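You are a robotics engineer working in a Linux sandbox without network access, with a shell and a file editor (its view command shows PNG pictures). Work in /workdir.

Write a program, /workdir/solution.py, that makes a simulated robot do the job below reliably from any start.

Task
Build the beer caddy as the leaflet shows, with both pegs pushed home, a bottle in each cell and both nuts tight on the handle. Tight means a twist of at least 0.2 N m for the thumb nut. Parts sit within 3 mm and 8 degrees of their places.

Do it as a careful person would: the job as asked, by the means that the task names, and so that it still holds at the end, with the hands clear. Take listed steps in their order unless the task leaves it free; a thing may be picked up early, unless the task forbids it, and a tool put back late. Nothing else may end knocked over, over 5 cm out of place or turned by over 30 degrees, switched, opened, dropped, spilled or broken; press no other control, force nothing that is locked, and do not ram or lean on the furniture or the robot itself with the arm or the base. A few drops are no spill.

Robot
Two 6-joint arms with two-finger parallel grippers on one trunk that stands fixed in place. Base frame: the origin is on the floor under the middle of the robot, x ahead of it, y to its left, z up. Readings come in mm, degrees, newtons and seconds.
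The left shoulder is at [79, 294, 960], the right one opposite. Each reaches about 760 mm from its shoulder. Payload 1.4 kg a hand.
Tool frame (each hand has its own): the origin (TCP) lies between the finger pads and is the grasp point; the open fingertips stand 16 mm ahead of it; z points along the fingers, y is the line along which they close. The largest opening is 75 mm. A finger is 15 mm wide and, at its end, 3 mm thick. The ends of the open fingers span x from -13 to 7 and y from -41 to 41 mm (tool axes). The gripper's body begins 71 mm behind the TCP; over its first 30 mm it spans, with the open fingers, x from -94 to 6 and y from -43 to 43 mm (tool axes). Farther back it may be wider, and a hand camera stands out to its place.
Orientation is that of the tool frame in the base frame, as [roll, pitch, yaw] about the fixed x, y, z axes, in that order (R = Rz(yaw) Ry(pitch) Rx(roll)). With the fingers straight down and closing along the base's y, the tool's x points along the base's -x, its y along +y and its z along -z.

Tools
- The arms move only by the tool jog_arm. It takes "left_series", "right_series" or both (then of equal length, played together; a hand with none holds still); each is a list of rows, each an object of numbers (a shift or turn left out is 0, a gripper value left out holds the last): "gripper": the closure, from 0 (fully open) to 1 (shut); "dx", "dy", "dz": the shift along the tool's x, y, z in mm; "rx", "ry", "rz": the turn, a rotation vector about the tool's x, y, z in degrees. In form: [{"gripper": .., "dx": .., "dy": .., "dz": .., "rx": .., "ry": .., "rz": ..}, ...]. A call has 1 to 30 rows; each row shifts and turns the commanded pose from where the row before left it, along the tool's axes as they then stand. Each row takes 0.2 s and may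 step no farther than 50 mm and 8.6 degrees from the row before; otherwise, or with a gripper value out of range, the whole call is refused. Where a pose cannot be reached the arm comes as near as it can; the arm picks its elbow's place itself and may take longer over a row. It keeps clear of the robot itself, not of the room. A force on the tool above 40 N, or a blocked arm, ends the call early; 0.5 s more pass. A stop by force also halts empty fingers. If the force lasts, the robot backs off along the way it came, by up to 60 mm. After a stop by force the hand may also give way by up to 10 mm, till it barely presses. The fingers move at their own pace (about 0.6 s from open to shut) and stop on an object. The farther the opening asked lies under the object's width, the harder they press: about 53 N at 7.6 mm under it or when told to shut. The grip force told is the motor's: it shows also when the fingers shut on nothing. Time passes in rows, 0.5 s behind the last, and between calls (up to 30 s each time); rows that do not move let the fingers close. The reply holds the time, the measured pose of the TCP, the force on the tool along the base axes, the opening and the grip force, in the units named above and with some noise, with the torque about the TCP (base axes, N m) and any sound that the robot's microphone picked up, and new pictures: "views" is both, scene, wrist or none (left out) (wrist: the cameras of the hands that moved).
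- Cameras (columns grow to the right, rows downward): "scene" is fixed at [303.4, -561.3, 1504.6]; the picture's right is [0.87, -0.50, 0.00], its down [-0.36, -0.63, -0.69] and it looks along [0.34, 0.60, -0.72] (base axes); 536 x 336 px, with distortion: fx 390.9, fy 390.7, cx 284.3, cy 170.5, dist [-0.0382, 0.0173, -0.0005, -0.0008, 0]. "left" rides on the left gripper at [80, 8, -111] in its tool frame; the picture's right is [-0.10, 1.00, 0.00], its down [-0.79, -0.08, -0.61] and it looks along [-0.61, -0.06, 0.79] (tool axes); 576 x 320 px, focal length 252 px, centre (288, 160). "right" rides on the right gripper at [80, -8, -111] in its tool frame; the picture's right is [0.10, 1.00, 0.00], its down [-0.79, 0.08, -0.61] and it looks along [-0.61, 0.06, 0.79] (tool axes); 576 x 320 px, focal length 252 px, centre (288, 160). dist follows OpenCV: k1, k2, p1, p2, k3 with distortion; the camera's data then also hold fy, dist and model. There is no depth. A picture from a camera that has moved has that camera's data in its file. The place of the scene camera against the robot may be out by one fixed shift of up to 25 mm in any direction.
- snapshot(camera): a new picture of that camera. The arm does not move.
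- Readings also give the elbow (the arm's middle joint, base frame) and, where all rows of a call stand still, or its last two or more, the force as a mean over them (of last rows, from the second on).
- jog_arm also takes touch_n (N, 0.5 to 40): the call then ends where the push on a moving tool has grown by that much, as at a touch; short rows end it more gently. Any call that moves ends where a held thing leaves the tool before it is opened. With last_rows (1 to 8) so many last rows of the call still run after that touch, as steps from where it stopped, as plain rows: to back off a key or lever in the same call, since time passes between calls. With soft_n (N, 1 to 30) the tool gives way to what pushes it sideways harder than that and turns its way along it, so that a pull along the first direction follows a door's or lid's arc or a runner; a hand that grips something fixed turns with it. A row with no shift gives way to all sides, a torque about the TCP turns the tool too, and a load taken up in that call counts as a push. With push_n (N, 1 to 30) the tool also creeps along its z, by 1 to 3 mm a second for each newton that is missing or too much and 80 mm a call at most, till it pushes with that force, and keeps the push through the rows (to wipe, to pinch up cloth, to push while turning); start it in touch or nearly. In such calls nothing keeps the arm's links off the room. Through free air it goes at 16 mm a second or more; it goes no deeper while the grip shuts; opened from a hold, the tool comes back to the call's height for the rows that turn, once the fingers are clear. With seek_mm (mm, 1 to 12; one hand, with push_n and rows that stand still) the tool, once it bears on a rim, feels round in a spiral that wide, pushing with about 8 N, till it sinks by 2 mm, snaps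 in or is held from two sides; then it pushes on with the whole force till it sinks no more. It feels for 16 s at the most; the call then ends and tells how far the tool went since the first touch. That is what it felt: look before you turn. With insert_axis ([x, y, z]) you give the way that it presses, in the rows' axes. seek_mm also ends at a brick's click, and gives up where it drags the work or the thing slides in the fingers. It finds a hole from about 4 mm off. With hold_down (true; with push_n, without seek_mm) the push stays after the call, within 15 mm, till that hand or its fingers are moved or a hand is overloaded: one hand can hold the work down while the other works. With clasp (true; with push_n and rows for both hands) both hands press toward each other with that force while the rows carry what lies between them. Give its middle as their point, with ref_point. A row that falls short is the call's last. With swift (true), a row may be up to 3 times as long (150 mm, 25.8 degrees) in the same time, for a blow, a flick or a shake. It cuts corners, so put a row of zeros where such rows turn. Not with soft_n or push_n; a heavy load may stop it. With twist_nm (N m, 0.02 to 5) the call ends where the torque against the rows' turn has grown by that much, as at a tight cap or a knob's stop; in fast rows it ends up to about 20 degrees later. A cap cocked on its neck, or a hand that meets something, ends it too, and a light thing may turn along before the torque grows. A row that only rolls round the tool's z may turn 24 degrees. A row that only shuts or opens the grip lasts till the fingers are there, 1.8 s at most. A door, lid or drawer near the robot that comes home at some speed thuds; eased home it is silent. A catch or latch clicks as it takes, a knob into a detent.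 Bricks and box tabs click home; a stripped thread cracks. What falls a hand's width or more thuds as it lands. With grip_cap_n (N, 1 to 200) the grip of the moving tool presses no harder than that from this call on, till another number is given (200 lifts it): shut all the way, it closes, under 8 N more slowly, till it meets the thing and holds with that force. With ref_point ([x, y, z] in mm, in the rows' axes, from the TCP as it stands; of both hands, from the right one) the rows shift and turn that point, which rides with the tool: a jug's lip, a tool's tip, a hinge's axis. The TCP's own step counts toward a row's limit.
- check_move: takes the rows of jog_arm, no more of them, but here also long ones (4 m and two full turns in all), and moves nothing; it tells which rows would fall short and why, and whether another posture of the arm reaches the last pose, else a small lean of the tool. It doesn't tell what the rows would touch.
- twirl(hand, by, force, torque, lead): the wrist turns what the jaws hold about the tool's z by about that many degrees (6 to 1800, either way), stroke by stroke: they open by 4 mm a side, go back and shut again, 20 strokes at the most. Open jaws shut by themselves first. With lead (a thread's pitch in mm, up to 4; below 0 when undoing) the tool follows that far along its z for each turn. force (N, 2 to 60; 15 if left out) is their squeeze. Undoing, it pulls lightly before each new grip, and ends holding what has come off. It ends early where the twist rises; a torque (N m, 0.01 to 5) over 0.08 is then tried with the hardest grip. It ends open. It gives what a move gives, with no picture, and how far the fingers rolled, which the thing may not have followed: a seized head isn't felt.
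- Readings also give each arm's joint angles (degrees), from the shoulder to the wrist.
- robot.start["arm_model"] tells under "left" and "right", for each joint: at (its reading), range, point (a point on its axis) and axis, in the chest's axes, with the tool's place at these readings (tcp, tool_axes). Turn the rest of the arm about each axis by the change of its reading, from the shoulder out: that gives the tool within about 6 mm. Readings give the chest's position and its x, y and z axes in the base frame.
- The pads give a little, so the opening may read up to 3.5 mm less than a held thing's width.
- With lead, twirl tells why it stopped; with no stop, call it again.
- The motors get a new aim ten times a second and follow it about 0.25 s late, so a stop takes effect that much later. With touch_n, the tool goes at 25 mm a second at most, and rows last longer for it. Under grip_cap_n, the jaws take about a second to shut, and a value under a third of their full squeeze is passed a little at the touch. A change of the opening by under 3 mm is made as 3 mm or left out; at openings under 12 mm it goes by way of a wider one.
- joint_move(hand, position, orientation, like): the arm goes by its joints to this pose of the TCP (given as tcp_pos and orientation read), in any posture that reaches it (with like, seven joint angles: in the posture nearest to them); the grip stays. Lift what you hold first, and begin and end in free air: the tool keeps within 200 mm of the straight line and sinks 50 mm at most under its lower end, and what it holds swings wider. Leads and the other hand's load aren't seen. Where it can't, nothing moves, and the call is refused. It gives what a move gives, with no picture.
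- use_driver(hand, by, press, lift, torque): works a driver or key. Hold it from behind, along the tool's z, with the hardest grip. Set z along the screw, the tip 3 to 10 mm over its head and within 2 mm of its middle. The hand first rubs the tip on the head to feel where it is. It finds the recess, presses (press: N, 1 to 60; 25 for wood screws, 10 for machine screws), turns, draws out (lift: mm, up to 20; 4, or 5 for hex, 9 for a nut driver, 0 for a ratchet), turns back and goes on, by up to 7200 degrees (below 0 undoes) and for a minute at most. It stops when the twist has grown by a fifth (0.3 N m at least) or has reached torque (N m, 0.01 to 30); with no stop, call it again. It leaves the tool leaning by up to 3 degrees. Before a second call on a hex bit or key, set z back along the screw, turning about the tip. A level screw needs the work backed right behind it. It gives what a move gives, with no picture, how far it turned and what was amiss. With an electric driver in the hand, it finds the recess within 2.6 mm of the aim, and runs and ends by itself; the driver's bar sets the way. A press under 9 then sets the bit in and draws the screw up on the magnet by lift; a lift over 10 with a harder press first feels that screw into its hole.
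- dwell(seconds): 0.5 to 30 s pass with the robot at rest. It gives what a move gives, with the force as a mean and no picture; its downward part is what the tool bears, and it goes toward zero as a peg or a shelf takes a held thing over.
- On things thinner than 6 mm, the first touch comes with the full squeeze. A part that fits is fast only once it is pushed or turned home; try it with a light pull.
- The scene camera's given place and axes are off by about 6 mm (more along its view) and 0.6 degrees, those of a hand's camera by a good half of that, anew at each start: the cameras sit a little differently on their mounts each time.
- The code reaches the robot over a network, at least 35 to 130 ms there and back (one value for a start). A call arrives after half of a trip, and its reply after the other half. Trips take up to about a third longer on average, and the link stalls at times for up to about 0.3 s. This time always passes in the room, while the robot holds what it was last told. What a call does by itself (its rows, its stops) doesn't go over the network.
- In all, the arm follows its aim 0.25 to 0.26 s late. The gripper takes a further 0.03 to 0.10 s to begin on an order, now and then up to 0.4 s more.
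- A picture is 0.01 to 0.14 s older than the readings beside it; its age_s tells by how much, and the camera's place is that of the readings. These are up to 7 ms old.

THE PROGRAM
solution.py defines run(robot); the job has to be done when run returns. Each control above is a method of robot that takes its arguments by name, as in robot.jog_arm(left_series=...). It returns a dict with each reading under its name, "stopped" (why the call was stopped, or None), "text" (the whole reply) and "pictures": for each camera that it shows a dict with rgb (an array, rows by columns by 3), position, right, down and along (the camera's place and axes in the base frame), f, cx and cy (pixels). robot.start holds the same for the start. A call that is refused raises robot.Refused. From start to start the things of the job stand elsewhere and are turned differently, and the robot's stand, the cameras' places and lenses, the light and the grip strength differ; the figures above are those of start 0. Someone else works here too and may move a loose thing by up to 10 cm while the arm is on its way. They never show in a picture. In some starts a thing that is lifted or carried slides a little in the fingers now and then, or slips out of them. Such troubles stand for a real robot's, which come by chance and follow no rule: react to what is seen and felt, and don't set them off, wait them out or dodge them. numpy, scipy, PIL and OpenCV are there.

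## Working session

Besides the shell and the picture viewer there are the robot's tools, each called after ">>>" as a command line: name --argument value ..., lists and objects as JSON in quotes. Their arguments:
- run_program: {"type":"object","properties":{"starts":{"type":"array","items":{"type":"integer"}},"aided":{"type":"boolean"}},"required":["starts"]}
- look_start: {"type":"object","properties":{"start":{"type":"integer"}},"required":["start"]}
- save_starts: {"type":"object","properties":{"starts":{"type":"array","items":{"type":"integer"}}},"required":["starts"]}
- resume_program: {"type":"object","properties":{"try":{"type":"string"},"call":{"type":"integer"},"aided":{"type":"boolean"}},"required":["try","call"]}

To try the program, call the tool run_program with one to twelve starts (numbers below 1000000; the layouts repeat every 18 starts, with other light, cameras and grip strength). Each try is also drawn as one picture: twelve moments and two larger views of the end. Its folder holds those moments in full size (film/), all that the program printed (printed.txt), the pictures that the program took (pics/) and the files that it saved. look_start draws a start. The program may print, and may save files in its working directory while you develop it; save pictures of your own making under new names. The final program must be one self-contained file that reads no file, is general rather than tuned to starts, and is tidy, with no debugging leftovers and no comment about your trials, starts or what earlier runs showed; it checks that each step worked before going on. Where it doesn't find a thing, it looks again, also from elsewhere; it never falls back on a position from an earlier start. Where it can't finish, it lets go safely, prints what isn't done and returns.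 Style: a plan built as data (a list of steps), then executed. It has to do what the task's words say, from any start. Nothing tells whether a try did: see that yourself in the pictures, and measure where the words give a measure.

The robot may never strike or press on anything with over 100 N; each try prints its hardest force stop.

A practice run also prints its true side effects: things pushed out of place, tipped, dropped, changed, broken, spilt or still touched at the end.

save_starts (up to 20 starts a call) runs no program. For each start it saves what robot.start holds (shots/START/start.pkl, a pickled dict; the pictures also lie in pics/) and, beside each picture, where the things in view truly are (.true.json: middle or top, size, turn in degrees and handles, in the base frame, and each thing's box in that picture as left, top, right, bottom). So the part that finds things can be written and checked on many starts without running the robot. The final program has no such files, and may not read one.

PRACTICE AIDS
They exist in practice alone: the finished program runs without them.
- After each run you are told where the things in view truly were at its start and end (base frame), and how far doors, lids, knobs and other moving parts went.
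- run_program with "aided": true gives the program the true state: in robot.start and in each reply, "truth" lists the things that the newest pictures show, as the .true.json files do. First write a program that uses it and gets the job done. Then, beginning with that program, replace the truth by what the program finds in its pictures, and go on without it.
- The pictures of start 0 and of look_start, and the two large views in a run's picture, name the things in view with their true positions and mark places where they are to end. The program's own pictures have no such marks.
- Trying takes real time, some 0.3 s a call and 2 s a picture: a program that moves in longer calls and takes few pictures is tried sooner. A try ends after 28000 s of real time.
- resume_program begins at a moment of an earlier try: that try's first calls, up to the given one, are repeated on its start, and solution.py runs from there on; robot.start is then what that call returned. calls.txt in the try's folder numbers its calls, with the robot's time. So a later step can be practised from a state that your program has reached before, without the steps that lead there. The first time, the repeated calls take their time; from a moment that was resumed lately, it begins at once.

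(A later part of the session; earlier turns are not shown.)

>>> run_program --starts '[516,523,63,64,49,50,51,52,53,54,56,528]'

```text
start 516: the program ran to its end; ended at 4494 s after 3002 calls; force stops 0; side effects: none; picture: runs/048_start516/film.png
truly, at the start (base frame, mm): caddy floor middle [576.0, 173.0, 752.0], turned 92.0 degrees; end board middle [545.0, 422.0, 862.0], turned -90.0 degrees; locking peg middle [455.0, 37.0, 749.0], turned -77.0 degrees; side slat middle [310.0, 370.0, 780.0], turned -90.0 degrees; end board middle [545.0, 358.0, 862.0], turned 90.0 degrees; locking peg middle [368.0, -100.0, 749.0], turned -121.0 degrees; side slat middle [362.0, 370.0, 780.0], turned -90.0 degrees; notched divider middle [365.0, -155.0, 780.0], turned 0.0 degrees; forked divider middle [414.0, 370.0, 776.0], turned -90.0 degrees; handle bar middle [296.0, 200.0, 748.0], turned -114.0 degrees; stubby bottle middle [406.0, 175.0, 824.0], turned 148.0 degrees; stubby bottle middle [560.0, -175.0, 824.0], turned 98.0 degrees; stubby bottle middle [384.0, -205.0, 824.0], turned 106.0 degrees; stubby bottle middle [537.0, -47.0, 824.0], turned -121.0 degrees; thumb nut middle [316.0, 2.0, 747.0], turned 7.0 degrees; thumb nut middle [406.0, 85.0, 747.0], turned 21.0 degrees
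truly, at the end (base frame, mm): caddy floor middle [391.0, 73.0, 752.0], turned -162.0 degrees; end board middle [328.0, 54.0, 863.0], turned 18.0 degrees; side slat middle [371.0, 134.0, 800.0], turned -163.0 degrees; end board middle [455.0, 93.0, 863.0], turned -162.0 degrees; locking peg middle [305.0, 46.0, 754.0], turned -61.0 degrees; side slat middle [411.0, 12.0, 800.0], turned -163.0 degrees; notched divider middle [391.0, 74.0, 792.0], turned 108.0 degrees; handle bar middle [392.0, 75.0, 958.0], turned -164.0 degrees; stubby bottle middle [411.0, 114.0, 848.0], turned 171.0 degrees; stubby bottle middle [432.0, 52.0, 848.0], turned 128.0 degrees; stubby bottle middle [353.0, 96.0, 848.0], turned -83.0 degrees; stubby bottle middle [370.0, 33.0, 848.0], turned -1.0 degrees; thumb nut middle [455.0, 92.0, 972.0], turned 77.0 degrees; thumb nut middle [328.0, 56.0, 973.0], turned 76.0 degrees; white hose middle [335.0, -346.0, 744.0]; hose plug middle [307.0, -477.0, 748.0], turned 3.0 degrees
6: stopped in row 8 (left hand): the held thing left the tool
21: the nut does not get tight
21: the nut does not get tight
21: the caddy is not where it was
21: the caddy is not where it was
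21: the caddy is not where it was
21: the caddy is not where it was
21: the caddy is not where it was
21: the caddy is not where it was
21: the caddy is not where it was
21: the caddy is not where it was
21: the caddy is not where it was
21: the caddy is not where it was
GAVE UP at 21
real 7306 cpu 320

start 523: the program ran to its end; ended at 2002 s after 1305 calls; force stops 0; side effects: none; picture: runs/048_start523/film.png
truly, at the start (base frame, mm): caddy floor middle [647.0, 84.0, 752.0], turned -75.0 degrees; end board middle [645.0, 372.0, 862.0], turned -90.0 degrees; locking peg middle [511.0, -90.0, 749.0], turned -111.0 degrees; side slat middle [410.0, 320.0, 780.0], turned -90.0 degrees; end board middle [645.0, 308.0, 862.0], turned 90.0 degrees; locking peg middle [449.0, 14.0, 749.0], turned -89.0 degrees; side slat middle [462.0, 320.0, 780.0], turned -90.0 degrees; notched divider middle [465.0, -205.0, 780.0], turned 0.0 degrees; forked divider middle [514.0, 320.0, 776.0], turned -90.0 degrees; handle bar middle [501.0, 106.0, 748.0], turned -89.0 degrees; stubby bottle middle [689.0, -102.0, 824.0], turned -46.0 degrees; stubby bottle middle [594.0, -101.0, 824.0], turned 37.0 degrees; stubby bottle middle [405.0, -110.0, 824.0], turned 89.0 degrees; stubby bottle middle [600.0, -209.0, 824.0], turned -105.0 degrees; thumb nut middle [447.0, 204.0, 747.0], turned -86.0 degrees; thumb nut middle [371.0, 63.0, 747.0], turned -31.0 degrees
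truly, at the end (base frame, mm): caddy floor middle [443.0, 76.0, 752.0], turned -67.0 degrees; end board middle [418.0, 136.0, 862.0], turned -67.0 degrees; locking peg middle [477.0, -2.0, 754.0], turned -41.0 degrees; side slat middle [384.0, 51.0, 800.0], turned -67.0 degrees; end board middle [469.0, 15.0, 862.0], turned 113.0 degrees; locking peg middle [410.0, 153.0, 754.0], turned -67.0 degrees; handle bar middle [443.0, 76.0, 957.0], turned -67.0 degrees; stubby bottle middle [402.0, 92.0, 848.0], turned -8.0 degrees; stubby bottle middle [485.0, 61.0, 848.0], turned 0.0 degrees; stubby bottle middle [461.0, 118.0, 848.0], turned 108.0 degrees; stubby bottle middle [427.0, 33.0, 848.0], turned -138.0 degrees; thumb nut middle [469.0, 15.0, 972.0], turned -95.0 degrees; thumb nut middle [418.0, 136.0, 972.0], turned -40.0 degrees; white hose middle [435.0, -396.0, 744.0]; hose plug middle [407.0, -527.0, 748.0], turned 3.0 degrees; red hose middle [540.0, -396.0, 744.0]
real 2375 cpu 182

start 63: the program ran to its end; ended at 677 s after 397 calls; force stops 0; side effects: cd peg0 is still touched; picture: runs/048_start63/film.png
truly, at the start (base frame, mm): caddy floor middle [655.0, -10.0, 752.0], turned -113.0 degrees; end board middle [645.0, 322.0, 862.0], turned -90.0 degrees; locking peg middle [504.0, -74.0, 749.0], turned -61.0 degrees; side slat middle [410.0, 270.0, 780.0], turned -90.0 degrees; end board middle [645.0, 258.0, 862.0], turned 90.0 degrees; locking peg middle [532.0, -203.0, 749.0], turned -111.0 degrees; side slat middle [462.0, 270.0, 780.0], turned -90.0 degrees; notched divider middle [465.0, -255.0, 780.0], turned 0.0 degrees; forked divider middle [514.0, 270.0, 776.0], turned -90.0 degrees; handle bar middle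 [507.0, 90.0, 748.0], turned 85.0 degrees; stubby bottle middle [618.0, -190.0, 824.0], turned -4.0 degrees; stubby bottle middle [777.0, -252.0, 824.0], turned 40.0 degrees; stubby bottle middle [375.0, -42.0, 824.0], turned 143.0 degrees; stubby bottle middle [663.0, -285.0, 824.0], turned -135.0 degrees; thumb nut middle [444.0, 112.0, 747.0], turned 65.0 degrees; thumb nut middle [373.0, -122.0, 747.0], turned -117.0 degrees
truly, at the end (base frame, mm): caddy floor middle [576.0, 83.0, 752.0], turned -88.0 degrees; end board middle [574.0, 149.0, 863.0], turned -88.0 degrees; locking peg middle [588.0, -247.0, 948.0], turned -178.0 degrees; side slat middle [410.0, 270.0, 780.0], turned -90.0 degrees; end board middle [579.0, 18.0, 862.0], turned 92.0 degrees; locking peg middle [532.0, -203.0, 749.0], turned -111.0 degrees; side slat middle [462.0, 270.0, 780.0], turned -90.0 degrees; notched divider middle [465.0, -255.0, 780.0], turned 0.0 degrees; forked divider middle [514.0, 270.0, 776.0], turned -90.0 degrees; handle bar middle [522.0, 420.0, 748.0], turned -179.0 degrees; stubby bottle middle [720.0, -180.0, 824.0], turned -7.0 degrees; stubby bottle middle [777.0, -252.0, 824.0], turned 40.0 degrees; stubby bottle middle [456.0, -158.0, 824.0], turned 135.0 degrees; stubby bottle middle [663.0, -285.0, 824.0], turned -135.0 degrees; thumb nut middle [444.0, 112.0, 747.0], turned 65.0 degrees; thumb nut middle [373.0, -122.0, 747.0], turned -117.0 degrees
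1: the peg is not where it was
4: the peg does not go into its place
4: the right hand can't bring the peg to its place as it holds it
4: the right hand can't bring the peg to its place as it holds it
4: the right hand can't bring the peg to its place as it holds it
4: the right hand can't bring the peg to its place as it holds it
4: the right hand can't bring the peg to its place as it holds it
4: there is no place to which the peg can be moved
4: the right hand can't bring the peg to its place as it holds it
4: the right hand can't bring the peg to its place as it holds it
4: there is no place to which the peg can be moved
4: the right hand can't bring the peg to its place as it holds it
4: the right hand can't bring the peg to its place as it holds it
GAVE UP at 4
real 853 cpu 87

start 64: the program ran to its end; ended at 1894 s after 1211 calls; force stops 0; side effects: none; picture: runs/048_start64/film.png
truly, at the start (base frame, mm): caddy floor middle [468.0, 171.0, 752.0], turned 75.0 degrees; end board middle [495.0, 422.0, 862.0], turned -90.0 degrees; locking peg middle [355.0, -23.0, 749.0], turned -89.0 degrees; side slat middle [260.0, 370.0, 780.0], turned -90.0 degrees; end board middle [495.0, 358.0, 862.0], turned 90.0 degrees; locking peg middle [296.0, -62.0, 749.0], turned -77.0 degrees; side slat middle [312.0, 370.0, 780.0], turned -90.0 degrees; notched divider middle [315.0, -155.0, 780.0], turned 0.0 degrees; forked divider middle [364.0, 370.0, 776.0], turned -90.0 degrees; handle bar middle [294.0, 199.0, 748.0], turned -69.0 degrees; stubby bottle middle [566.0, -8.0, 824.0], turned -113.0 degrees; stubby bottle middle [568.0, -161.0, 824.0], turned 109.0 degrees; stubby bottle middle [433.0, -64.0, 824.0], turned 134.0 degrees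; stubby bottle middle [263.0, 56.0, 824.0], turned 158.0 degrees; thumb nut middle [332.0, -207.0, 747.0], turned 75.0 degrees; thumb nut middle [243.0, -119.0, 747.0], turned 136.0 degrees
truly, at the end (base frame, mm): caddy floor middle [397.0, 103.0, 752.0], turned 118.0 degrees; end board middle [366.0, 161.0, 862.0], turned -62.0 degrees; locking peg middle [358.0, 177.0, 754.0], turned 135.0 degrees; side slat middle [341.0, 73.0, 800.0], turned 118.0 degrees; end board middle [428.0, 45.0, 862.0], turned 118.0 degrees; locking peg middle [437.0, 28.0, 754.0], turned 34.0 degrees; side slat middle [454.0, 134.0, 800.0], turned 118.0 degrees; handle bar middle [398.0, 104.0, 957.0], turned -62.0 degrees; stubby bottle middle [441.0, 91.0, 848.0], turned -161.0 degrees; stubby bottle middle [384.0, 61.0, 848.0], turned 151.0 degrees; stubby bottle middle [355.0, 115.0, 848.0], turned 135.0 degrees; stubby bottle middle [410.0, 147.0, 848.0], turned 176.0 degrees; thumb nut middle [366.0, 161.0, 972.0], turned 74.0 degrees; thumb nut middle [428.0, 45.0, 972.0], turned 141.0 degrees; white hose middle [285.0, -346.0, 744.0]; hose plug middle [257.0, -477.0, 748.0], turned 3.0 degrees
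real 2236 cpu 172

start 49: the program ran to its end; ended at 1946 s after 1231 calls; force stops 0; side effects: none; picture: runs/048_start49/film.png
truly, at the start (base frame, mm): caddy floor middle [561.0, 32.0, 752.0], turned 11.0 degrees; end board middle [545.0, 272.0, 862.0], turned -90.0 degrees; locking peg middle [348.0, -112.0, 749.0], turned -89.0 degrees; side slat middle [310.0, 220.0, 780.0], turned -90.0 degrees; end board middle [545.0, 208.0, 862.0], turned 90.0 degrees; locking peg middle [427.0, -180.0, 749.0], turned -75.0 degrees; side slat middle [362.0, 220.0, 780.0], turned -90.0 degrees; notched divider middle [365.0, -305.0, 780.0], turned 0.0 degrees; forked divider middle [414.0, 220.0, 776.0], turned -90.0 degrees; handle bar middle [353.0, 62.0, 748.0], turned -8.0 degrees; stubby bottle middle [605.0, -178.0, 824.0], turned 133.0 degrees; stubby bottle middle [719.0, -300.0, 824.0], turned 3.0 degrees; stubby bottle middle [518.0, -236.0, 824.0], turned -6.0 degrees; stubby bottle middle [400.0, -36.0, 824.0], turned -170.0 degrees; thumb nut middle [353.0, -353.0, 747.0], turned 119.0 degrees; thumb nut middle [479.0, -168.0, 747.0], turned -154.0 degrees
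truly, at the end (base frame, mm): caddy floor middle [378.0, -3.0, 752.0], turned -64.0 degrees; end board middle [349.0, 56.0, 862.0], turned -64.0 degrees; locking peg middle [341.0, 73.0, 754.0], turned 118.0 degrees; side slat middle [435.0, 25.0, 800.0], turned -64.0 degrees; end board middle [406.0, -62.0, 862.0], turned 116.0 degrees; locking peg middle [415.0, -79.0, 754.0], turned 43.0 degrees; side slat middle [320.0, -31.0, 800.0], turned -64.0 degrees; notched divider middle [378.0, -3.0, 792.0], turned 26.0 degrees; handle bar middle [377.0, -3.0, 957.0], turned -64.0 degrees; stubby bottle middle [393.0, 41.0, 848.0], turned 121.0 degrees; stubby bottle middle [335.0, 10.0, 848.0], turned 61.0 degrees; stubby bottle middle [362.0, -45.0, 848.0], turned 6.0 degrees; stubby bottle middle [419.0, -18.0, 848.0], turned 171.0 degrees; thumb nut middle [349.0, 56.0, 972.0], turned -173.0 degrees; thumb nut middle [406.0, -62.0, 972.0], turned -172.0 degrees; white hose middle [335.0, -496.0, 744.0]
4: stopped in row 30 (left hand): the arm was blocked
real 2332 cpu 174

start 50: the program ran to its end; ended at 2026 s after 1257 calls; force stops 0; side effects: none; picture: runs/048_start50/film.png
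truly, at the start (base frame, mm): caddy floor middle [536.0, 63.0, 752.0], turned -110.0 degrees; end board middle [545.0, 322.0, 862.0], turned -90.0 degrees; locking peg middle [476.0, -199.0, 749.0], turned -106.0 degrees; side slat middle [310.0, 270.0, 780.0], turned -90.0 degrees; end board middle [545.0, 258.0, 862.0], turned 90.0 degrees; locking peg middle [380.0, -136.0, 749.0], turned -92.0 degrees; side slat middle [362.0, 270.0, 780.0], turned -90.0 degrees; notched divider middle [365.0, -255.0, 780.0], turned 0.0 degrees; forked divider middle [414.0, 270.0, 776.0], turned -90.0 degrees; handle bar middle [343.0, 32.0, 748.0], turned 98.0 degrees; stubby bottle middle [586.0, -159.0, 824.0], turned -157.0 degrees; stubby bottle middle [298.0, -171.0, 824.0], turned 51.0 degrees; stubby bottle middle [426.0, -311.0, 824.0], turned -85.0 degrees; stubby bottle middle [685.0, -241.0, 824.0], turned -65.0 degrees; thumb nut middle [547.0, -281.0, 747.0], turned -154.0 degrees; thumb nut middle [502.0, -297.0, 747.0], turned 173.0 degrees
truly, at the end (base frame, mm): caddy floor middle [399.0, 20.0, 752.0], turned -58.0 degrees; end board middle [365.0, 76.0, 862.0], turned -59.0 degrees; locking peg middle [354.0, 93.0, 754.0], turned 39.0 degrees; side slat middle [454.0, 54.0, 800.0], turned -58.0 degrees; end board middle [434.0, -35.0, 862.0], turned 121.0 degrees; locking peg middle [444.0, -52.0, 754.0], turned 38.0 degrees; side slat middle [344.0, -13.0, 800.0], turned -58.0 degrees; handle bar middle [399.0, 21.0, 957.0], turned 122.0 degrees; stubby bottle middle [411.0, 65.0, 848.0], turned -86.0 degrees; stubby bottle middle [442.0, 9.0, 848.0], turned 54.0 degrees; stubby bottle middle [388.0, -22.0, 848.0], turned -42.0 degrees; stubby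 bottle middle [356.0, 30.0, 848.0], turned -16.0 degrees; thumb nut middle [365.0, 76.0, 972.0], turned -65.0 degrees; thumb nut middle [434.0, -35.0, 972.0], turned 42.0 degrees; red hose middle [440.0, -446.0, 744.0]; white hose middle [335.0, -446.0, 744.0]
5: stopped in row 9 (left hand): the arm was blocked
18: the nut is not where it was
real 2442 cpu 189

start 51: the program ran to its end; ended at 3042 s after 1468 calls; force stops 0; side effects: none; picture: runs/048_start51/film.png
truly, at the start (base frame, mm): caddy floor middle [526.0, -38.0, 752.0], turned -92.0 degrees; end board middle [545.0, 272.0, 862.0], turned -90.0 degrees; locking peg middle [403.0, -199.0, 749.0], turned -89.0 degrees; side slat middle [310.0, 220.0, 780.0], turned -90.0 degrees; end board middle [545.0, 208.0, 862.0], turned 90.0 degrees; locking peg middle [362.0, -220.0, 749.0], turned -81.0 degrees; side slat middle [362.0, 220.0, 780.0], turned -90.0 degrees; notched divider middle [365.0, -305.0, 780.0], turned 0.0 degrees; forked divider middle [414.0, 220.0, 776.0], turned -90.0 degrees; handle bar middle [391.0, 111.0, 748.0], turned -1.0 degrees; stubby bottle middle [605.0, 125.0, 824.0], turned -128.0 degrees; stubby bottle middle [582.0, -271.0, 824.0], turned 179.0 degrees; stubby bottle middle [483.0, -191.0, 824.0], turned 144.0 degrees; stubby bottle middle [365.0, -92.0, 824.0], turned -117.0 degrees; thumb nut middle [446.0, -265.0, 747.0], turned -107.0 degrees; thumb nut middle [283.0, -58.0, 747.0], turned 129.0 degrees
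truly, at the end (base frame, mm): caddy floor middle [379.0, -3.0, 752.0], turned -67.0 degrees; end board middle [353.0, 58.0, 862.0], turned -67.0 degrees; locking peg middle [346.0, 75.0, 754.0], turned 33.0 degrees; side slat middle [438.0, 23.0, 800.0], turned -67.0 degrees; end board middle [404.0, -64.0, 862.0], turned 113.0 degrees; locking peg middle [411.0, -81.0, 754.0], turned -164.0 degrees; side slat middle [319.0, -27.0, 800.0], turned -67.0 degrees; notched divider middle [378.0, -3.0, 792.0], turned 23.0 degrees; stubby bottle middle [420.0, -17.0, 848.0], turned 172.0 degrees; stubby bottle middle [337.0, 14.0, 848.0], turned -103.0 degrees; stubby bottle middle [395.0, 40.0, 848.0], turned 123.0 degrees; stubby bottle middle [361.0, -43.0, 848.0], turned -172.0 degrees; thumb nut middle [446.0, -265.0, 747.0], turned -107.0 degrees; thumb nut middle [340.0, -211.0, 747.0], turned 103.0 degrees; white hose middle [335.0, -496.0, 744.0]; red hose middle [440.0, -496.0, 744.0]
1: stopped in row 9 (left hand): the held thing left the tool
4: stopped in row 5 (right hand): the held thing left the tool
5: the peg sits badly
5: the peg sits badly
5: the peg sits badly
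17: not found: handle
17: not found: handle
17: not found: handle
17: not found: handle
17: not found: handle
17: not found: handle
17: not found: handle
17: not found: handle
17: not found: handle
17: not found: handle
17: not found: handle
17: not found: handle
GAVE UP at 17
real 3280 cpu 521

start 52: the program ran to its end; ended at 1969 s after 1239 calls; force stops 0; side effects: none; picture: runs/048_start52/film.png
truly, at the start (base frame, mm): caddy floor middle [549.0, 153.0, 752.0], turned 180.0 degrees; end board middle [545.0, 422.0, 862.0], turned -90.0 degrees; locking peg middle [465.0, -37.0, 749.0], turned -99.0 degrees; side slat middle [310.0, 370.0, 780.0], turned -90.0 degrees; end board middle [545.0, 358.0, 862.0], turned 90.0 degrees; locking peg middle [405.0, -68.0, 749.0], turned -60.0 degrees; side slat middle [362.0, 370.0, 780.0], turned -90.0 degrees; notched divider middle [365.0, -155.0, 780.0], turned 0.0 degrees; forked divider middle [414.0, 370.0, 776.0], turned -90.0 degrees; handle bar middle [379.0, 122.0, 748.0], turned -100.0 degrees; stubby bottle middle [627.0, -47.0, 824.0], turned -105.0 degrees; stubby bottle middle [565.0, -146.0, 824.0], turned -156.0 degrees; stubby bottle middle [535.0, -47.0, 824.0], turned -77.0 degrees; stubby bottle middle [736.0, -180.0, 824.0], turned 10.0 degrees; thumb nut middle [394.0, 258.0, 747.0], turned -55.0 degrees; thumb nut middle [319.0, -22.0, 747.0], turned -18.0 degrees
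truly, at the end (base frame, mm): caddy floor middle [397.0, 59.0, 752.0], turned -60.0 degrees; end board middle [364.0, 116.0, 862.0], turned -60.0 degrees; locking peg middle [355.0, 132.0, 754.0], turned 36.0 degrees; end board middle [430.0, 1.0, 862.0], turned 119.0 degrees; locking peg middle [439.0, -16.0, 754.0], turned 36.0 degrees; side slat middle [341.0, 27.0, 800.0], turned 120.0 degrees; notched divider middle [396.0, 58.0, 792.0], turned 30.0 degrees; handle bar middle [397.0, 59.0, 957.0], turned -60.0 degrees; stubby bottle middle [409.0, 103.0, 848.0], turned -46.0 degrees; stubby bottle middle [440.0, 48.0, 848.0], turned -172.0 degrees; stubby bottle middle [383.0, 16.0, 848.0], turned -82.0 degrees; stubby bottle middle [356.0, 71.0, 848.0], turned 54.0 degrees; thumb nut middle [430.0, 1.0, 972.0], turned -133.0 degrees; thumb nut middle [364.0, 116.0, 972.0], turned -34.0 degrees; white hose middle [335.0, -346.0, 744.0]; hose plug middle [307.0, -477.0, 748.0], turned 3.0 degrees
real 2285 cpu 163

start 53: the program ran to its end; ended at 2029 s after 1286 calls; force stops 0; side effects: none; picture: runs/048_start53/film.png
truly, at the start (base frame, mm): caddy floor middle [488.0, 101.0, 752.0], turned -43.0 degrees; end board middle [545.0, 372.0, 862.0], turned -90.0 degrees; locking peg middle [402.0, -82.0, 749.0], turned -93.0 degrees; side slat middle [310.0, 320.0, 780.0], turned -90.0 degrees; end board middle [545.0, 308.0, 862.0], turned 90.0 degrees; locking peg middle [347.0, -80.0, 749.0], turned -90.0 degrees; side slat middle [362.0, 320.0, 780.0], turned -90.0 degrees; notched divider middle [365.0, -205.0, 780.0], turned 0.0 degrees; forked divider middle [414.0, 320.0, 776.0], turned -90.0 degrees; handle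 bar middle [325.0, 56.0, 748.0], turned 87.0 degrees; stubby bottle middle [625.0, -79.0, 824.0], turned -37.0 degrees; stubby bottle middle [599.0, -182.0, 824.0], turned -94.0 degrees; stubby bottle middle [488.0, -91.0, 824.0], turned -71.0 degrees; stubby bottle middle [476.0, -231.0, 824.0], turned -99.0 degrees; thumb nut middle [434.0, -165.0, 747.0], turned 113.0 degrees; thumb nut middle [282.0, -162.0, 747.0], turned 82.0 degrees
truly, at the end (base frame, mm): caddy floor middle [394.0, 20.0, 752.0], turned -59.0 degrees; end board middle [360.0, 76.0, 863.0], turned -59.0 degrees; locking peg middle [351.0, 92.0, 754.0], turned 143.0 degrees; side slat middle [449.0, 52.0, 800.0], turned 121.0 degrees; end board middle [427.0, -37.0, 863.0], turned 121.0 degrees; locking peg middle [437.0, -53.0, 754.0], turned 37.0 degrees; side slat middle [338.0, -13.0, 800.0], turned 121.0 degrees; notched divider middle [393.0, 19.0, 792.0], turned 31.0 degrees; forked divider middle [393.0, 19.0, 796.0], turned 122.0 degrees; handle bar middle [393.0, 20.0, 957.0], turned 121.0 degrees; stubby bottle middle [351.0, 29.0, 848.0], turned 39.0 degrees; stubby bottle middle [405.0, 64.0, 848.0], turned -15.0 degrees; stubby bottle middle [437.0, 10.0, 848.0], turned -97.0 degrees; stubby bottle middle [381.0, -23.0, 848.0], turned -69.0 degrees; thumb nut middle [426.0, -37.0, 972.0], turned 61.0 degrees; thumb nut middle [360.0, 76.0, 972.0], turned 69.0 degrees
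4: the peg sits badly
real 2453 cpu 182

start 54: the program ran to its end; ended at 1903 s after 1221 calls; force stops 0; side effects: none; picture: runs/048_start54/film.png
truly, at the start (base frame, mm): caddy floor middle [545.0, 105.0, 752.0], turned -95.0 degrees; end board middle [595.0, 372.0, 862.0], turned -90.0 degrees; locking peg middle [488.0, -77.0, 749.0], turned -64.0 degrees; side slat middle [360.0, 320.0, 780.0], turned -90.0 degrees; end board middle [595.0, 308.0, 862.0], turned 90.0 degrees; locking peg middle [337.0, -39.0, 749.0], turned -96.0 degrees; side slat middle [412.0, 320.0, 780.0], turned -90.0 degrees; notched divider middle [415.0, -205.0, 780.0], turned 0.0 degrees; forked divider middle [464.0, 320.0, 776.0], turned -90.0 degrees; handle bar middle [408.0, 45.0, 748.0], turned -93.0 degrees; stubby bottle middle [608.0, -130.0, 824.0], turned -159.0 degrees; stubby bottle middle [684.0, 173.0, 824.0], turned 79.0 degrees; stubby bottle middle [772.0, -205.0, 824.0], turned -4.0 degrees; stubby bottle middle [610.0, -219.0, 824.0], turned -113.0 degrees; thumb nut middle [649.0, -59.0, 747.0], turned 141.0 degrees; thumb nut middle [367.0, -151.0, 747.0], turned -162.0 degrees
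truly, at the end (base frame, mm): caddy floor middle [389.0, 37.0, 752.0], turned -58.0 degrees; end board middle [354.0, 93.0, 862.0], turned -58.0 degrees; locking peg middle [344.0, 109.0, 754.0], turned 97.0 degrees; side slat middle [334.0, 3.0, 800.0], turned 122.0 degrees; end board middle [423.0, -19.0, 862.0], turned 122.0 degrees; locking peg middle [433.0, -35.0, 754.0], turned 102.0 degrees; side slat middle [443.0, 71.0, 800.0], turned 122.0 degrees; notched divider middle [389.0, 37.0, 792.0], turned 32.0 degrees; handle bar middle [388.0, 37.0, 957.0], turned -58.0 degrees; stubby bottle middle [377.0, -6.0, 848.0], turned 162.0 degrees; stubby bottle middle [432.0, 29.0, 848.0], turned 5.0 degrees; stubby bottle middle [346.0, 46.0, 848.0], turned 37.0 degrees; stubby bottle middle [399.0, 79.0, 848.0], turned -22.0 degrees; thumb nut middle [354.0, 93.0, 972.0], turned 141.0 degrees; thumb nut middle [423.0, -19.0, 972.0], turned 153.0 degrees; white hose middle [385.0, -396.0, 744.0]
1: an arm leant on something
1: stopped in row 4 (left hand): the arm was blocked
1: an arm leant on something
real 2226 cpu 167

start 56: the program ran to its end; ended at 1966 s after 1260 calls; force stops 0; side effects: none; picture: runs/048_start56/film.png
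truly, at the start (base frame, mm): caddy floor middle [535.0, 9.0, 752.0], turned -177.0 degrees; end board middle [595.0, 272.0, 862.0], turned -90.0 degrees; locking peg middle [474.0, -229.0, 749.0], turned -107.0 degrees; side slat middle [360.0, 220.0, 780.0], turned -90.0 degrees; end board middle [595.0, 208.0, 862.0], turned 90.0 degrees; locking peg middle [403.0, -201.0, 749.0], turned -63.0 degrees; side slat middle [412.0, 220.0, 780.0], turned -90.0 degrees; notched divider middle [415.0, -305.0, 780.0], turned 0.0 degrees; forked divider middle [464.0, 220.0, 776.0], turned -90.0 degrees; handle bar middle [402.0, -116.0, 748.0], turned 179.0 degrees; stubby bottle middle [649.0, -204.0, 824.0], turned -34.0 degrees; stubby bottle middle [634.0, -344.0, 824.0], turned -158.0 degrees; stubby bottle middle [549.0, -174.0, 824.0], turned -92.0 degrees; stubby bottle middle [549.0, -336.0, 824.0], turned 92.0 degrees; thumb nut middle [539.0, -239.0, 747.0], turned 119.0 degrees; thumb nut middle [368.0, 23.0, 747.0], turned -7.0 degrees
truly, at the end (base frame, mm): caddy floor middle [407.0, 0.0, 752.0], turned 116.0 degrees; end board middle [379.0, 59.0, 862.0], turned -64.0 degrees; locking peg middle [371.0, 75.0, 754.0], turned 105.0 degrees; side slat middle [465.0, 27.0, 800.0], turned -64.0 degrees; end board middle [436.0, -60.0, 862.0], turned 116.0 degrees; locking peg middle [444.0, -77.0, 754.0], turned -154.0 degrees; side slat middle [349.0, -28.0, 800.0], turned -64.0 degrees; notched divider middle [408.0, 0.0, 792.0], turned 26.0 degrees; handle bar middle [406.0, -1.0, 957.0], turned 116.0 degrees; stubby bottle middle [424.0, 40.0, 848.0], turned 49.0 degrees; stubby bottle middle [393.0, -42.0, 848.0], turned -180.0 degrees; stubby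 bottle middle [451.0, -16.0, 848.0], turned -146.0 degrees; stubby bottle middle [368.0, 16.0, 848.0], turned 149.0 degrees; thumb nut middle [436.0, -60.0, 972.0], turned 118.0 degrees; thumb nut middle [379.0, 58.0, 972.0], turned -59.0 degrees; white hose middle [385.0, -496.0, 744.0]
4: stopped in row 14 (right hand): the held thing left the tool
4: stopped in row 30 (left hand): the arm was blocked
5: the peg sits badly
real 2359 cpu 184

start 528: the program ran to its end; ended at 2908 s after 1785 calls; force stops 0; side effects: none; picture: runs/048_start528/film.png
truly, at the start (base frame, mm): caddy floor middle [599.0, -48.0, 752.0], turned -91.0 degrees; end board middle [645.0, 272.0, 862.0], turned -90.0 degrees; locking peg middle [546.0, -201.0, 749.0], turned -105.0 degrees; side slat middle [410.0, 220.0, 780.0], turned -90.0 degrees; end board middle [645.0, 208.0, 862.0], turned 90.0 degrees; locking peg middle [485.0, -221.0, 749.0], turned -67.0 degrees; side slat middle [462.0, 220.0, 780.0], turned -90.0 degrees; notched divider middle [465.0, -305.0, 780.0], turned 0.0 degrees; forked divider middle [514.0, 220.0, 776.0], turned -90.0 degrees; handle bar middle [471.0, 22.0, 748.0], turned 102.0 degrees; stubby bottle middle [710.0, -188.0, 824.0], turned 90.0 degrees; stubby bottle middle [736.0, -71.0, 824.0], turned 11.0 degrees; stubby bottle middle [627.0, -282.0, 824.0], turned 27.0 degrees; stubby bottle middle [405.0, -195.0, 824.0], turned 124.0 degrees; thumb nut middle [484.0, -396.0, 747.0], turned 67.0 degrees; thumb nut middle [446.0, -105.0, 747.0], turned 68.0 degrees
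truly, at the end (base frame, mm): caddy floor middle [461.0, 41.0, 752.0], turned -19.0 degrees; end board middle [398.0, 62.0, 862.0], turned -19.0 degrees; locking peg middle [381.0, 69.0, 754.0], turned 77.0 degrees; side slat middle [482.0, 102.0, 800.0], turned -19.0 degrees; end board middle [523.0, 19.0, 862.0], turned 161.0 degrees; locking peg middle [542.0, 13.0, 754.0], turned -116.0 degrees; side slat middle [439.0, -19.0, 800.0], turned -19.0 degrees; notched divider middle [461.0, 41.0, 792.0], turned 71.0 degrees; forked divider middle [460.0, 41.0, 796.0], turned -20.0 degrees; handle bar middle [460.0, 41.0, 957.0], turned 162.0 degrees; stubby bottle middle [479.0, 0.0, 848.0], turned 100.0 degrees; stubby bottle middle [420.0, 23.0, 848.0], turned 78.0 degrees; stubby bottle middle [441.0, 81.0, 848.0], turned 162.0 degrees; stubby bottle middle [499.0, 59.0, 848.0], turned 166.0 degrees; thumb nut middle [398.0, 62.0, 972.0], turned 65.0 degrees; thumb nut middle [523.0, 19.0, 972.0], turned -6.0 degrees
5: stopped in row 7 (right hand): the held thing left the tool
19: stopped in row 14 (right hand): the held thing left the tool
19: stopped in row 6 (right hand): the held thing left the tool
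21: the caddy is not where it was
21: the caddy is not where it was
21: the caddy is not where it was
21: the caddy is not where it was
21: the caddy is not where it was
21: the caddy is not where it was
21: the caddy is not where it was
21: the caddy is not where it was
21: the caddy is not where it was
21: the caddy is not where it was
21: the caddy is not where it was
21: the caddy is not where it was
GAVE UP at 21
real 3927 cpu 306
```

```bash
cd /workdir; cat lg.sh; for s in 516 528; do echo ==== $s; grep -E "^TROUBLE|STOP|^== state" runs/048_start$s/log.txt | tail -42 | cut -c1-200 | head -26; done
```

```text
#!/bin/bash
# lg.sh run [from-pattern]
sed -n "/${2:-.}/,/== state .* end/p" runs/$1/log.txt | grep -vE "^\s+(\^|~|File|self\.|return|raise|corners|\(b\.add|r=\(s\.arms)|^$|Traceback|During handling|stops so far" | sed -E 's/np\.float64//g; s/array//g; s/ \| missing$//; s/ +/ /g' | cut -c1-${W:-170}
==== 516
== state 316 t=558.7 trouble 6
== state 408 t=791.9 step 6 True
== state 442 t=849.3 step 7 True
== state 480 t=920.5 step 8 True
== state 534 t=1013.6 step 9 True
== state 572 t=1088.3 step 10 True
== state 597 t=1128.4 step 11 True
== state 603 t=1137.1 step 12 True
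== state 638 t=1194.4 step 13 True
== state 677 t=1252.5 step 14 True
== state 711 t=1307.1 step 15 True
== state 744 t=1355.5 step 16 True
== state 779 t=1408.8 step 17 True
== state 810 t=1450.8 step 18 True
== state 840 t=1492.5 step 19 True
== state 1068 t=1798.8 step 20 True
TROUBLE 21 Trouble('the nut does not get tight') tighten
== state 1845 t=2865.0 trouble 21
TROUBLE 21 Trouble('the nut does not get tight') tighten
== state 2598 t=3889.2 trouble 21
TROUBLE 21 Changed('the caddy is not where it was') tighten>look>look
== state 2654 t=3965.4 trouble 21
TROUBLE 21 Changed('the caddy is not where it was') tighten>sits>look>look
== state 2940 t=4378.7 trouble 21
TROUBLE 21 Changed('the caddy is not where it was') tighten>look>look
== state 2946 t=4403.7 trouble 21
==== 528
== state 509 t=927.9 step 11 True
== state 532 t=968.5 step 12 True
== state 569 t=1027.0 step 13 True
== state 608 t=1096.2 step 14 True
== state 657 t=1173.2 step 15 True
== state 696 t=1239.5 step 16 True
== state 728 t=1288.1 step 17 True
== state 759 t=1336.9 step 18 True
   STOP 772 stopped in row 14 (right hand): the held thing left the tool ('l', 44.1, 0.1, [273.2, 322.4, 1050.5], [0.1, -0.1, 0.1], [0.0, -0.03, 0.01]) ('r', 0.0, 43.2, [458.9, -193.5, 958.5], [-1.1, 
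TROUBLE 19 Stopped('stopped in row 14 (right hand): the held thing left the tool') add>bring>fit>reach>travel>follow>follow>send>send
== state 774 t=1361.2 trouble 19
   STOP 789 stopped in row 6 (right hand): the held thing left the tool ('l', 44.1, 0.2, [271.4, 321.7, 1052.1], [0.9, 0.2, -0.1], [0.01, -0.04, -0.01]) ('r', 0.0, 43.1, [552.9, -267.0, 796.5], [-0.2,
TROUBLE 19 Stopped('stopped in row 6 (right hand): the held thing left the tool') add>bring>take>line>follow>follow>send>send
== state 791 t=1384.0 trouble 19
== state 838 t=1453.3 step 19 True
== state 1076 t=1783.3 step 20 True
TROUBLE 21 Changed('the caddy is not where it was') tighten>look>look
== state 1651 t=2606.6 trouble 21
TROUBLE 21 Changed('the caddy is not where it was') tighten>look>look
== state 1658 t=2633.7 trouble 21
TROUBLE 21 Changed('the caddy is not where it was') tighten>look>look
== state 1682 t=2677.0 trouble 21
TROUBLE 21 Changed('the caddy is not where it was') tighten>look>look
== state 1689 t=2700.1 trouble 21
TROUBLE 21 Changed('the caddy is not where it was') tighten>look>look
== state 1696 t=2724.0 trouble 21
```

```bash
cd /workdir && W=170 ./lg.sh 048_start528 "step 20 True" | head -120
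```

```text
== state 1076 t=1783.3 step 20 True
stroke left 165.00000000000003 [30, 20, 10, 0, -10, -20, -30, -40, -50, -60, -70, -80, -90, -100]
[1076 1783s] rest right
 look 1078 right 0.1s 
 look 1080 left 0.1s peg:0.58/5 bottle:0.40/16 bottle:0.57/42 bottle:0.37/7 nut:0.62/25
 look 1083 left 0.1s forked:0.60/7 peg:0.59/6 bottle:0.35/16 bottle:0.57/44 bottle:0.36/8 nut:0.59/26
 move 1084 left rows 6 err [ 0.3 -2. 4. ] [-0.4 -0.4 0.1] F [ 0.7 -1.1 0.4] w 44.1
 nut [ 65.61 0.47 222.2 ] [ 2.26 -0.23 0.04]
 twist -0.11 0.03 [ 1.7 -1.5 2.6] [ 1. -0.32 1.07] 24.6
 twist -0.09 0.00 [ 2.2 -1.2 2.4] [ 0.24 -0.27 1.05] 24.6
 twist -0.11 0.04 [ 1.7 -1.4 1.8] [0.86 1.02 1.3 ] 24.6
 twist -0.11 0.02 [ 0.7 -0.4 2.1] [ 1.05 -1.23 1.05] 24.6
 twist -0.01 0.05 [ 0.9 -0.7 2.1] [ 1.71 -0.16 1.25] 24.6
 twist -0.08 0.02 [-0.5 0.1 3.6] [ 1.13 -2.36 0.95] 24.6
 twist -0.08 0.00 [-1.4 1.3 1.2] [ 2.01 -0.17 0.86] 24.6
 twist -0.14 0.03 [-1.1 1.4 0.5] [ 1.19 -2.07 0.95] 24.6
 move 1096 left rows 17 err [-3.7 -2. 0.8] [-0.1 0.7 -0.3] F [0.1 0.4 0.4] w 42.5
 look 1097 left 0.1s forked:0.55/7 peg:0.60/7 bottle:0.36/19 bottle:0.52/50 bottle:0.42/10 nut:0.65/25
 nut [ 65.48 0.54 222.27] [-0.48 -1.46 1.38]
 twist -0.13 0.03 [ 2.3 -1.8 3.2] [-1.33 0.14 2.11] 24.2
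 twist -0.04 -0.01 [ 1.8 -0.8 2.2] [-0.22 0.99 1.93] 24.2
 twist -0.07 0.01 [ 1.7 -0.9 3.2] [-0.69 -0.05 2.11] 24.2
 twist -0.02 0.02 [ 1.9 -1.2 1.1] [0.29 1.64 2.03] 24.2
 twist -0.12 0.00 [0.8 0.4 2.9] [-0.42 0.13 2.16] 24.2
 twist -0.03 0.01 [-0.2 1.6 1.5] [1.23 1.99 1.58] 24.2
 twist -0.01 0.01 [-1.8 1.4 1.3] [1.96 1.9 1.68] 24.2
 twist -0.09 0.02 [-1.4 0.8 2.4] [1.77 0.26 1.89] 24.2
 move 1110 left rows 17 err [-5.9 -0.6 0.9] [ 0.1 0.8 -0.4] F [-1.8 0.6 0.7] w 42.9
 look 1111 left 0.1s forked:0.37/7 peg:0.56/8 bottle:0.35/21 bottle:0.59/35 bottle:0.50/50 bottle:0.50/10 nut:0.67/25
 nut [ 65.47 0.66 222.25] [-1.21 -0.34 0.74]
 twist -0.09 0.00 [ 0.3 -1.4 3.2] [-0.48 0.08 1.3 ] 24.6
 twist -0.05 0.06 [ 0.3 -0.7 2.5] [-0.88 0.45 0.88] 24.6
 twist -0.06 0.01 [-0.3 -0.3 2.1] [-0.8 0.69 0.95] 24.6
 twist -0.04 0.01 [ 1.5 -0.4 2.8] [-0.55 1.15 1.45] 24.6
 twist -0.02 0.02 [ 1.2 -0.6 2.3] [0.02 2.33 1.47] 24.6
 twist 0.02 0.02 [-0.6 0.4 2.2] [0.6 2.56 0.95] 24.6
 twist -0.06 0.02 [-2.3 1.3 0.8] [1.46 2.21 1. ] 24.6
 twist -0.01 -0.02 [-0.2 1. 0.4] [3.02 2.85 1.22] 24.6
 move 1123 left rows 17 err [-5.6 -0.1 0.7] [-0.1 0.8 -0.3] F [-1.1 0.7 -0.4] w 42.5
 look 1124 left 0.1s peg:0.58/8 bottle:0.35/21 bottle:0.49/50 bottle:0.48/10 nut:0.67/26
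 nut [ 65.44 0.68 222.27] [-0.7 -0.76 1.02]
 twist -0.07 0.02 [ 0.6 -0.3 1.3] [-0.49 -0.1 1.05] 24.6
 twist -0.05 0.03 [ 0.9 -1.4 3.5] [-0.68 -0.15 1.1 ] 24.6
 twist -0.05 0.05 [ 1.6 -0.8 1.3] [-0.5 0.74 1.17] 24.6
 twist -0.11 0.02 [ 0.8 -1.7 2.4] [-0.59 1.06 0.98] 24.6
 twist -0.07 0.04 [ 1.1 -0.6 3.4] [0.46 2.3 1.25] 24.6
 twist -0.08 0.06 [-1.1 1. 1.5] [0.27 0.92 0.67] 24.6
 twist -0.03 0.02 [-1.4 1.3 -0.2] [1.85 2.42 0.81] 24.6
 twist -0.11 0.04 [-2.1 2.9 -0.5] [1.83 0.77 0.97] 24.6
 look 1138 left 0.1s forked:0.45/6 bottle:0.42/21 bottle:0.57/35 bottle:0.53/49 bottle:0.45/11 nut:0.64/26
 nut [ 65.37 0.68 222.22] [-0.39 -0.6 1.1 ]
 twist -0.06 0.02 [ 1.4 -2.8 3. ] [1.06 1.21 1.44] 24.2
 twist -0.09 0.04 [ 2.5 -2.5 4.2] [-0.05 -0.55 1.67] 24.2
 twist -0.02 0.01 [ 1.6 -0.5 2.1] [0.93 0.99 1.44] 24.2
 twist -0.14 0.02 [ 0.8 -1. 3. ] [0.68 0.18 1.49] 24.2
 twist -0.05 0.00 [ 2.1 -1.6 3.7] [1.71 1.48 1.47] 24.2
 twist -0.03 0.01 [-1.2 1.2 0.6] [2.14 1.4 0.72] 24.2
 twist -0.04 0.00 [-1.3 0.8 1.2] [2.43 0.98 0.81] 24.2
 twist -0.07 0.03 [-1.4 0.5 1. ] [2.34 1.27 0.77] 24.2
 move 1151 left rows 17 err [-5.9 0.1 0.8] [-0.1 1. -0.4] F [-2.7 1.4 0.7] w 43.3
 look 1152 left 0.1s peg:0.60/8 bottle:0.33/21 bottle:0.59/34 bottle:0.49/51 bottle:0.47/10 nut:0.65/26
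 nut [ 65.33 0.66 221.93] [-1.58 -0.97 0.97]
 twist -0.09 0.03 [ 0.5 -1.1 1.7] [0.33 0.8 1.2 ] 24.6
 twist -0.07 0.02 [ 1.5 -0.8 2.4] [-1.02 -0.6 1.42] 24.6
 twist -0.05 0.02 [ 0.5 -1.8 2.9] [0.25 1.2 1.1 ] 24.6
 twist -0.08 0.02 [ 0.8 -1. 3.6] [-0.61 -0.43 1.35] 24.6
 twist -0.05 0.03 [ 0.6 -0.9 2.8] [1.16 1.87 1.33] 24.6
 twist -0.04 0.01 [-0.4 0.4 1.9] [0.99 0.8 1.02] 24.6
 twist 0.03 0.03 [-2. 0.4 1.5] [1.69 2.06 1.12] 24.6
 twist -0.03 0.01 [-1.4 1.2 0.5] [2.38 1.87 1.02] 24.6
 move 1165 left rows 17 err [-6.8 -0.1 1. ] [-0. 1.2 -0.7] F [-1.4 1.2 0.8] w 42.5
 look 1166 left 0.1s bottle:0.40/19 bottle:0.51/50 bottle:0.56/10 nut:0.55/25
 nut [ 65.3 0.69 222.37] [ 1.29 -0.17 0.75]
 twist -0.06 -0.01 [ 0.3 -0.3 1.8] [ 0.88 -0.13 1.01] 24.6
 twist -0.06 0.05 [ 2.3 -0.5 2.1] [1.27 0.38 1.07] 24.6
 twist -0.05 0.03 [ 1.3 -1.8 4.3] [ 0.87 -0.54 1.25] 24.6
 twist -0.06 0.02 [ 1.5 -1.4 1.3] [1.88 1. 1.05] 24.6
 twist -0.06 -0.02 [ 3.1 -1.9 3.3] [ 1.54 -0.8 1.43] 24.6
 twist -0.02 0.01 [-1.8 0.4 1.2] [ 1.89 -0.18 0.7 ] 24.6
 twist -0.09 0.02 [-1.5 1. 1.4] [ 1.12 -1.51 0.6 ] 24.6
 twist 0.04 0.02 [-1.1 0.6 3.5] [ 2.29 -0.32 0.69] 24.6
 move 1178 left rows 17 err [-6.6 0.8 0.4] [ 0. 1.1 -0.3] F [-3.5 1.8 0.3] w 42.5
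 look 1179 left 0.1s forked:0.59/6 bottle:0.40/21 bottle:0.48/49 bottle:0.49/10 nut:0.62/24
 nut [ 65.29 0.7 222.02] [-2.05 -0.94 0.92]
 twist -0.12 0.01 [ 1. -1.2 3.7] [-1.81 0.51 1.31] 24.2
 twist -0.09 0.01 [ 1. -2. 4.4] [-1.55 0.73 1.31] 24.2
 twist -0.06 0.06 [ 0.9 -1.3 6.6] [-1.29 0.6 1.06] 24.2
 twist -0.05 0.02 [ 1. -1.5 3.5] [-1.13 1.58 1.55] 24.2
 twist -0.04 0.01 [-0.7 -0.5 0.5] [-0.73 2.3 1.42] 24.2
 twist -0.01 0.02 [-2.7 1.1 1.4] [0.42 2.49 0.93] 24.2
 twist -0.02 -0.01 [-1.1 0.9 2. ] [1.34 2.38 1.29] 24.2
 twist 0.05 0.00 [-2. 1.3 1.2] [2.74 2.91 1.03] 24.2
 move 1192 left rows 17 err [-16.3 -2.1 -3.7] [-0.2 3.4 -1.4] F [-5. 0.4 0.1] w 43.7
 look 1193 left 0.3s forked:0.10/4 bottle:0.30/17 bottle:0.38/51 bottle:0.30/63 bottle:0.28/10 nut:0.53/25
 move 1194 left rows 8 err [-19.2 -3.4 -5.6] [ 0.3 4.1 -2.1] F [-5.5 -0.7 -1.5] w 43.7
 move 1195 left rows 7 err [-11.1 -1.7 -0.3] [-0.1 2. -0.8] F [ 0.8 -1.7 2. ] w 43.7
 nut [ 65.28 0.7 222.29] [-11.03 -1.72 0.33]
 twist 0.05 0.01 [ 1. -0.6 1.8] [2.2 0.75 0.09] 24.2
 twist 0.06 0.01 [ 1.3 -2. 2.6] [2.65 0.62 0.29] 24.2
 twist 0.05 0.05 [ 0.9 -2.3 2.2] [3.03 0.44 0.31] 24.2
 twist 0.06 -0.01 [ 0.6 -0.9 1.4] [ 3.09 -0.51 0.52] 24.2
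 twist 0.03 0.02 [ 2.5 -2.1 1.9] [ 3.31 -1.02 0.79] 24.2
 twist 0.02 -0.01 [-2.4 0.4 1.5] [ 2.6 -2.64 0.47] 24.2
 twist 0.02 0.06 [-3. 0.4 1.5] [ 1.39 -2.63 0.6 ] 24.2
 twist 0.01 0.03 [-2.3 -0.2 1.1] [ 0.62 -1.9 0.76] 24.2
 look 1207 left 0.1s forked:0.37/7 bottle:0.38/22 bottle:0.56/33 bottle:0.51/43 bottle:0.46/11 nut:0.61/25
 move 1208 left rows 2 err [ 4.6 -0.2 1.1] [-0.3 -1.2 0.4] F [ 1.5 -0.4 0.2] w 43.3
 move 1209 left rows 2 err [3.5 0.7 0.8] [-0.1 -0.9 0.3] F [-1.5 1. 0.1] w 43.3
 nut [ 65.34 0.76 222.15] [3.46 0.7 0.6 ]
 twist -0.03 0.01 [ 1. -1.3 2.8] [3.07 0.33 1.05] 24.6
 twist -0.01 -0.01 [-0.1 -0.8 1.1] [2.76 0.71 1.08] 24.6
 twist -0.01 -0.02 [ 2.1 -1.4 3. ] [4.24 1.29 1.16] 24.6
 twist 0.02 0.01 [1. 0.3 1.3] [ 3.49 -0.11 1.09] 24.6
 twist -0.03 0.04 [-1.5 0.4 0.8] [ 4.09 -1.14 1.02] 24.6
 twist -0.03 0.04 [0.6 0.5 1.7] [ 3.18 -2.05 0.73] 24.6
 twist -0.04 0.05 [-0.3 0.1 0.5] [ 2.86 -1.53 0.6 ] 24.6
 twist -0.06 0.01 [-2. 1.5 1.6] [ 1.72 -1.53 0.47] 24.6
 look 1221 left 0.1s forked:0.33/8 peg:0.58/6 bottle:0.41/19 bottle:0.55/35 bottle:0.51/48 bottle:0.47/11 nut:0.66/24
 nut [ 65.34 0.76 222.44] [1.4 0.39 0.36]
 twist -0.07 0.01 [ 0.2 -0.6 4.4] [0.18 1.49 0.84] 24.2
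```

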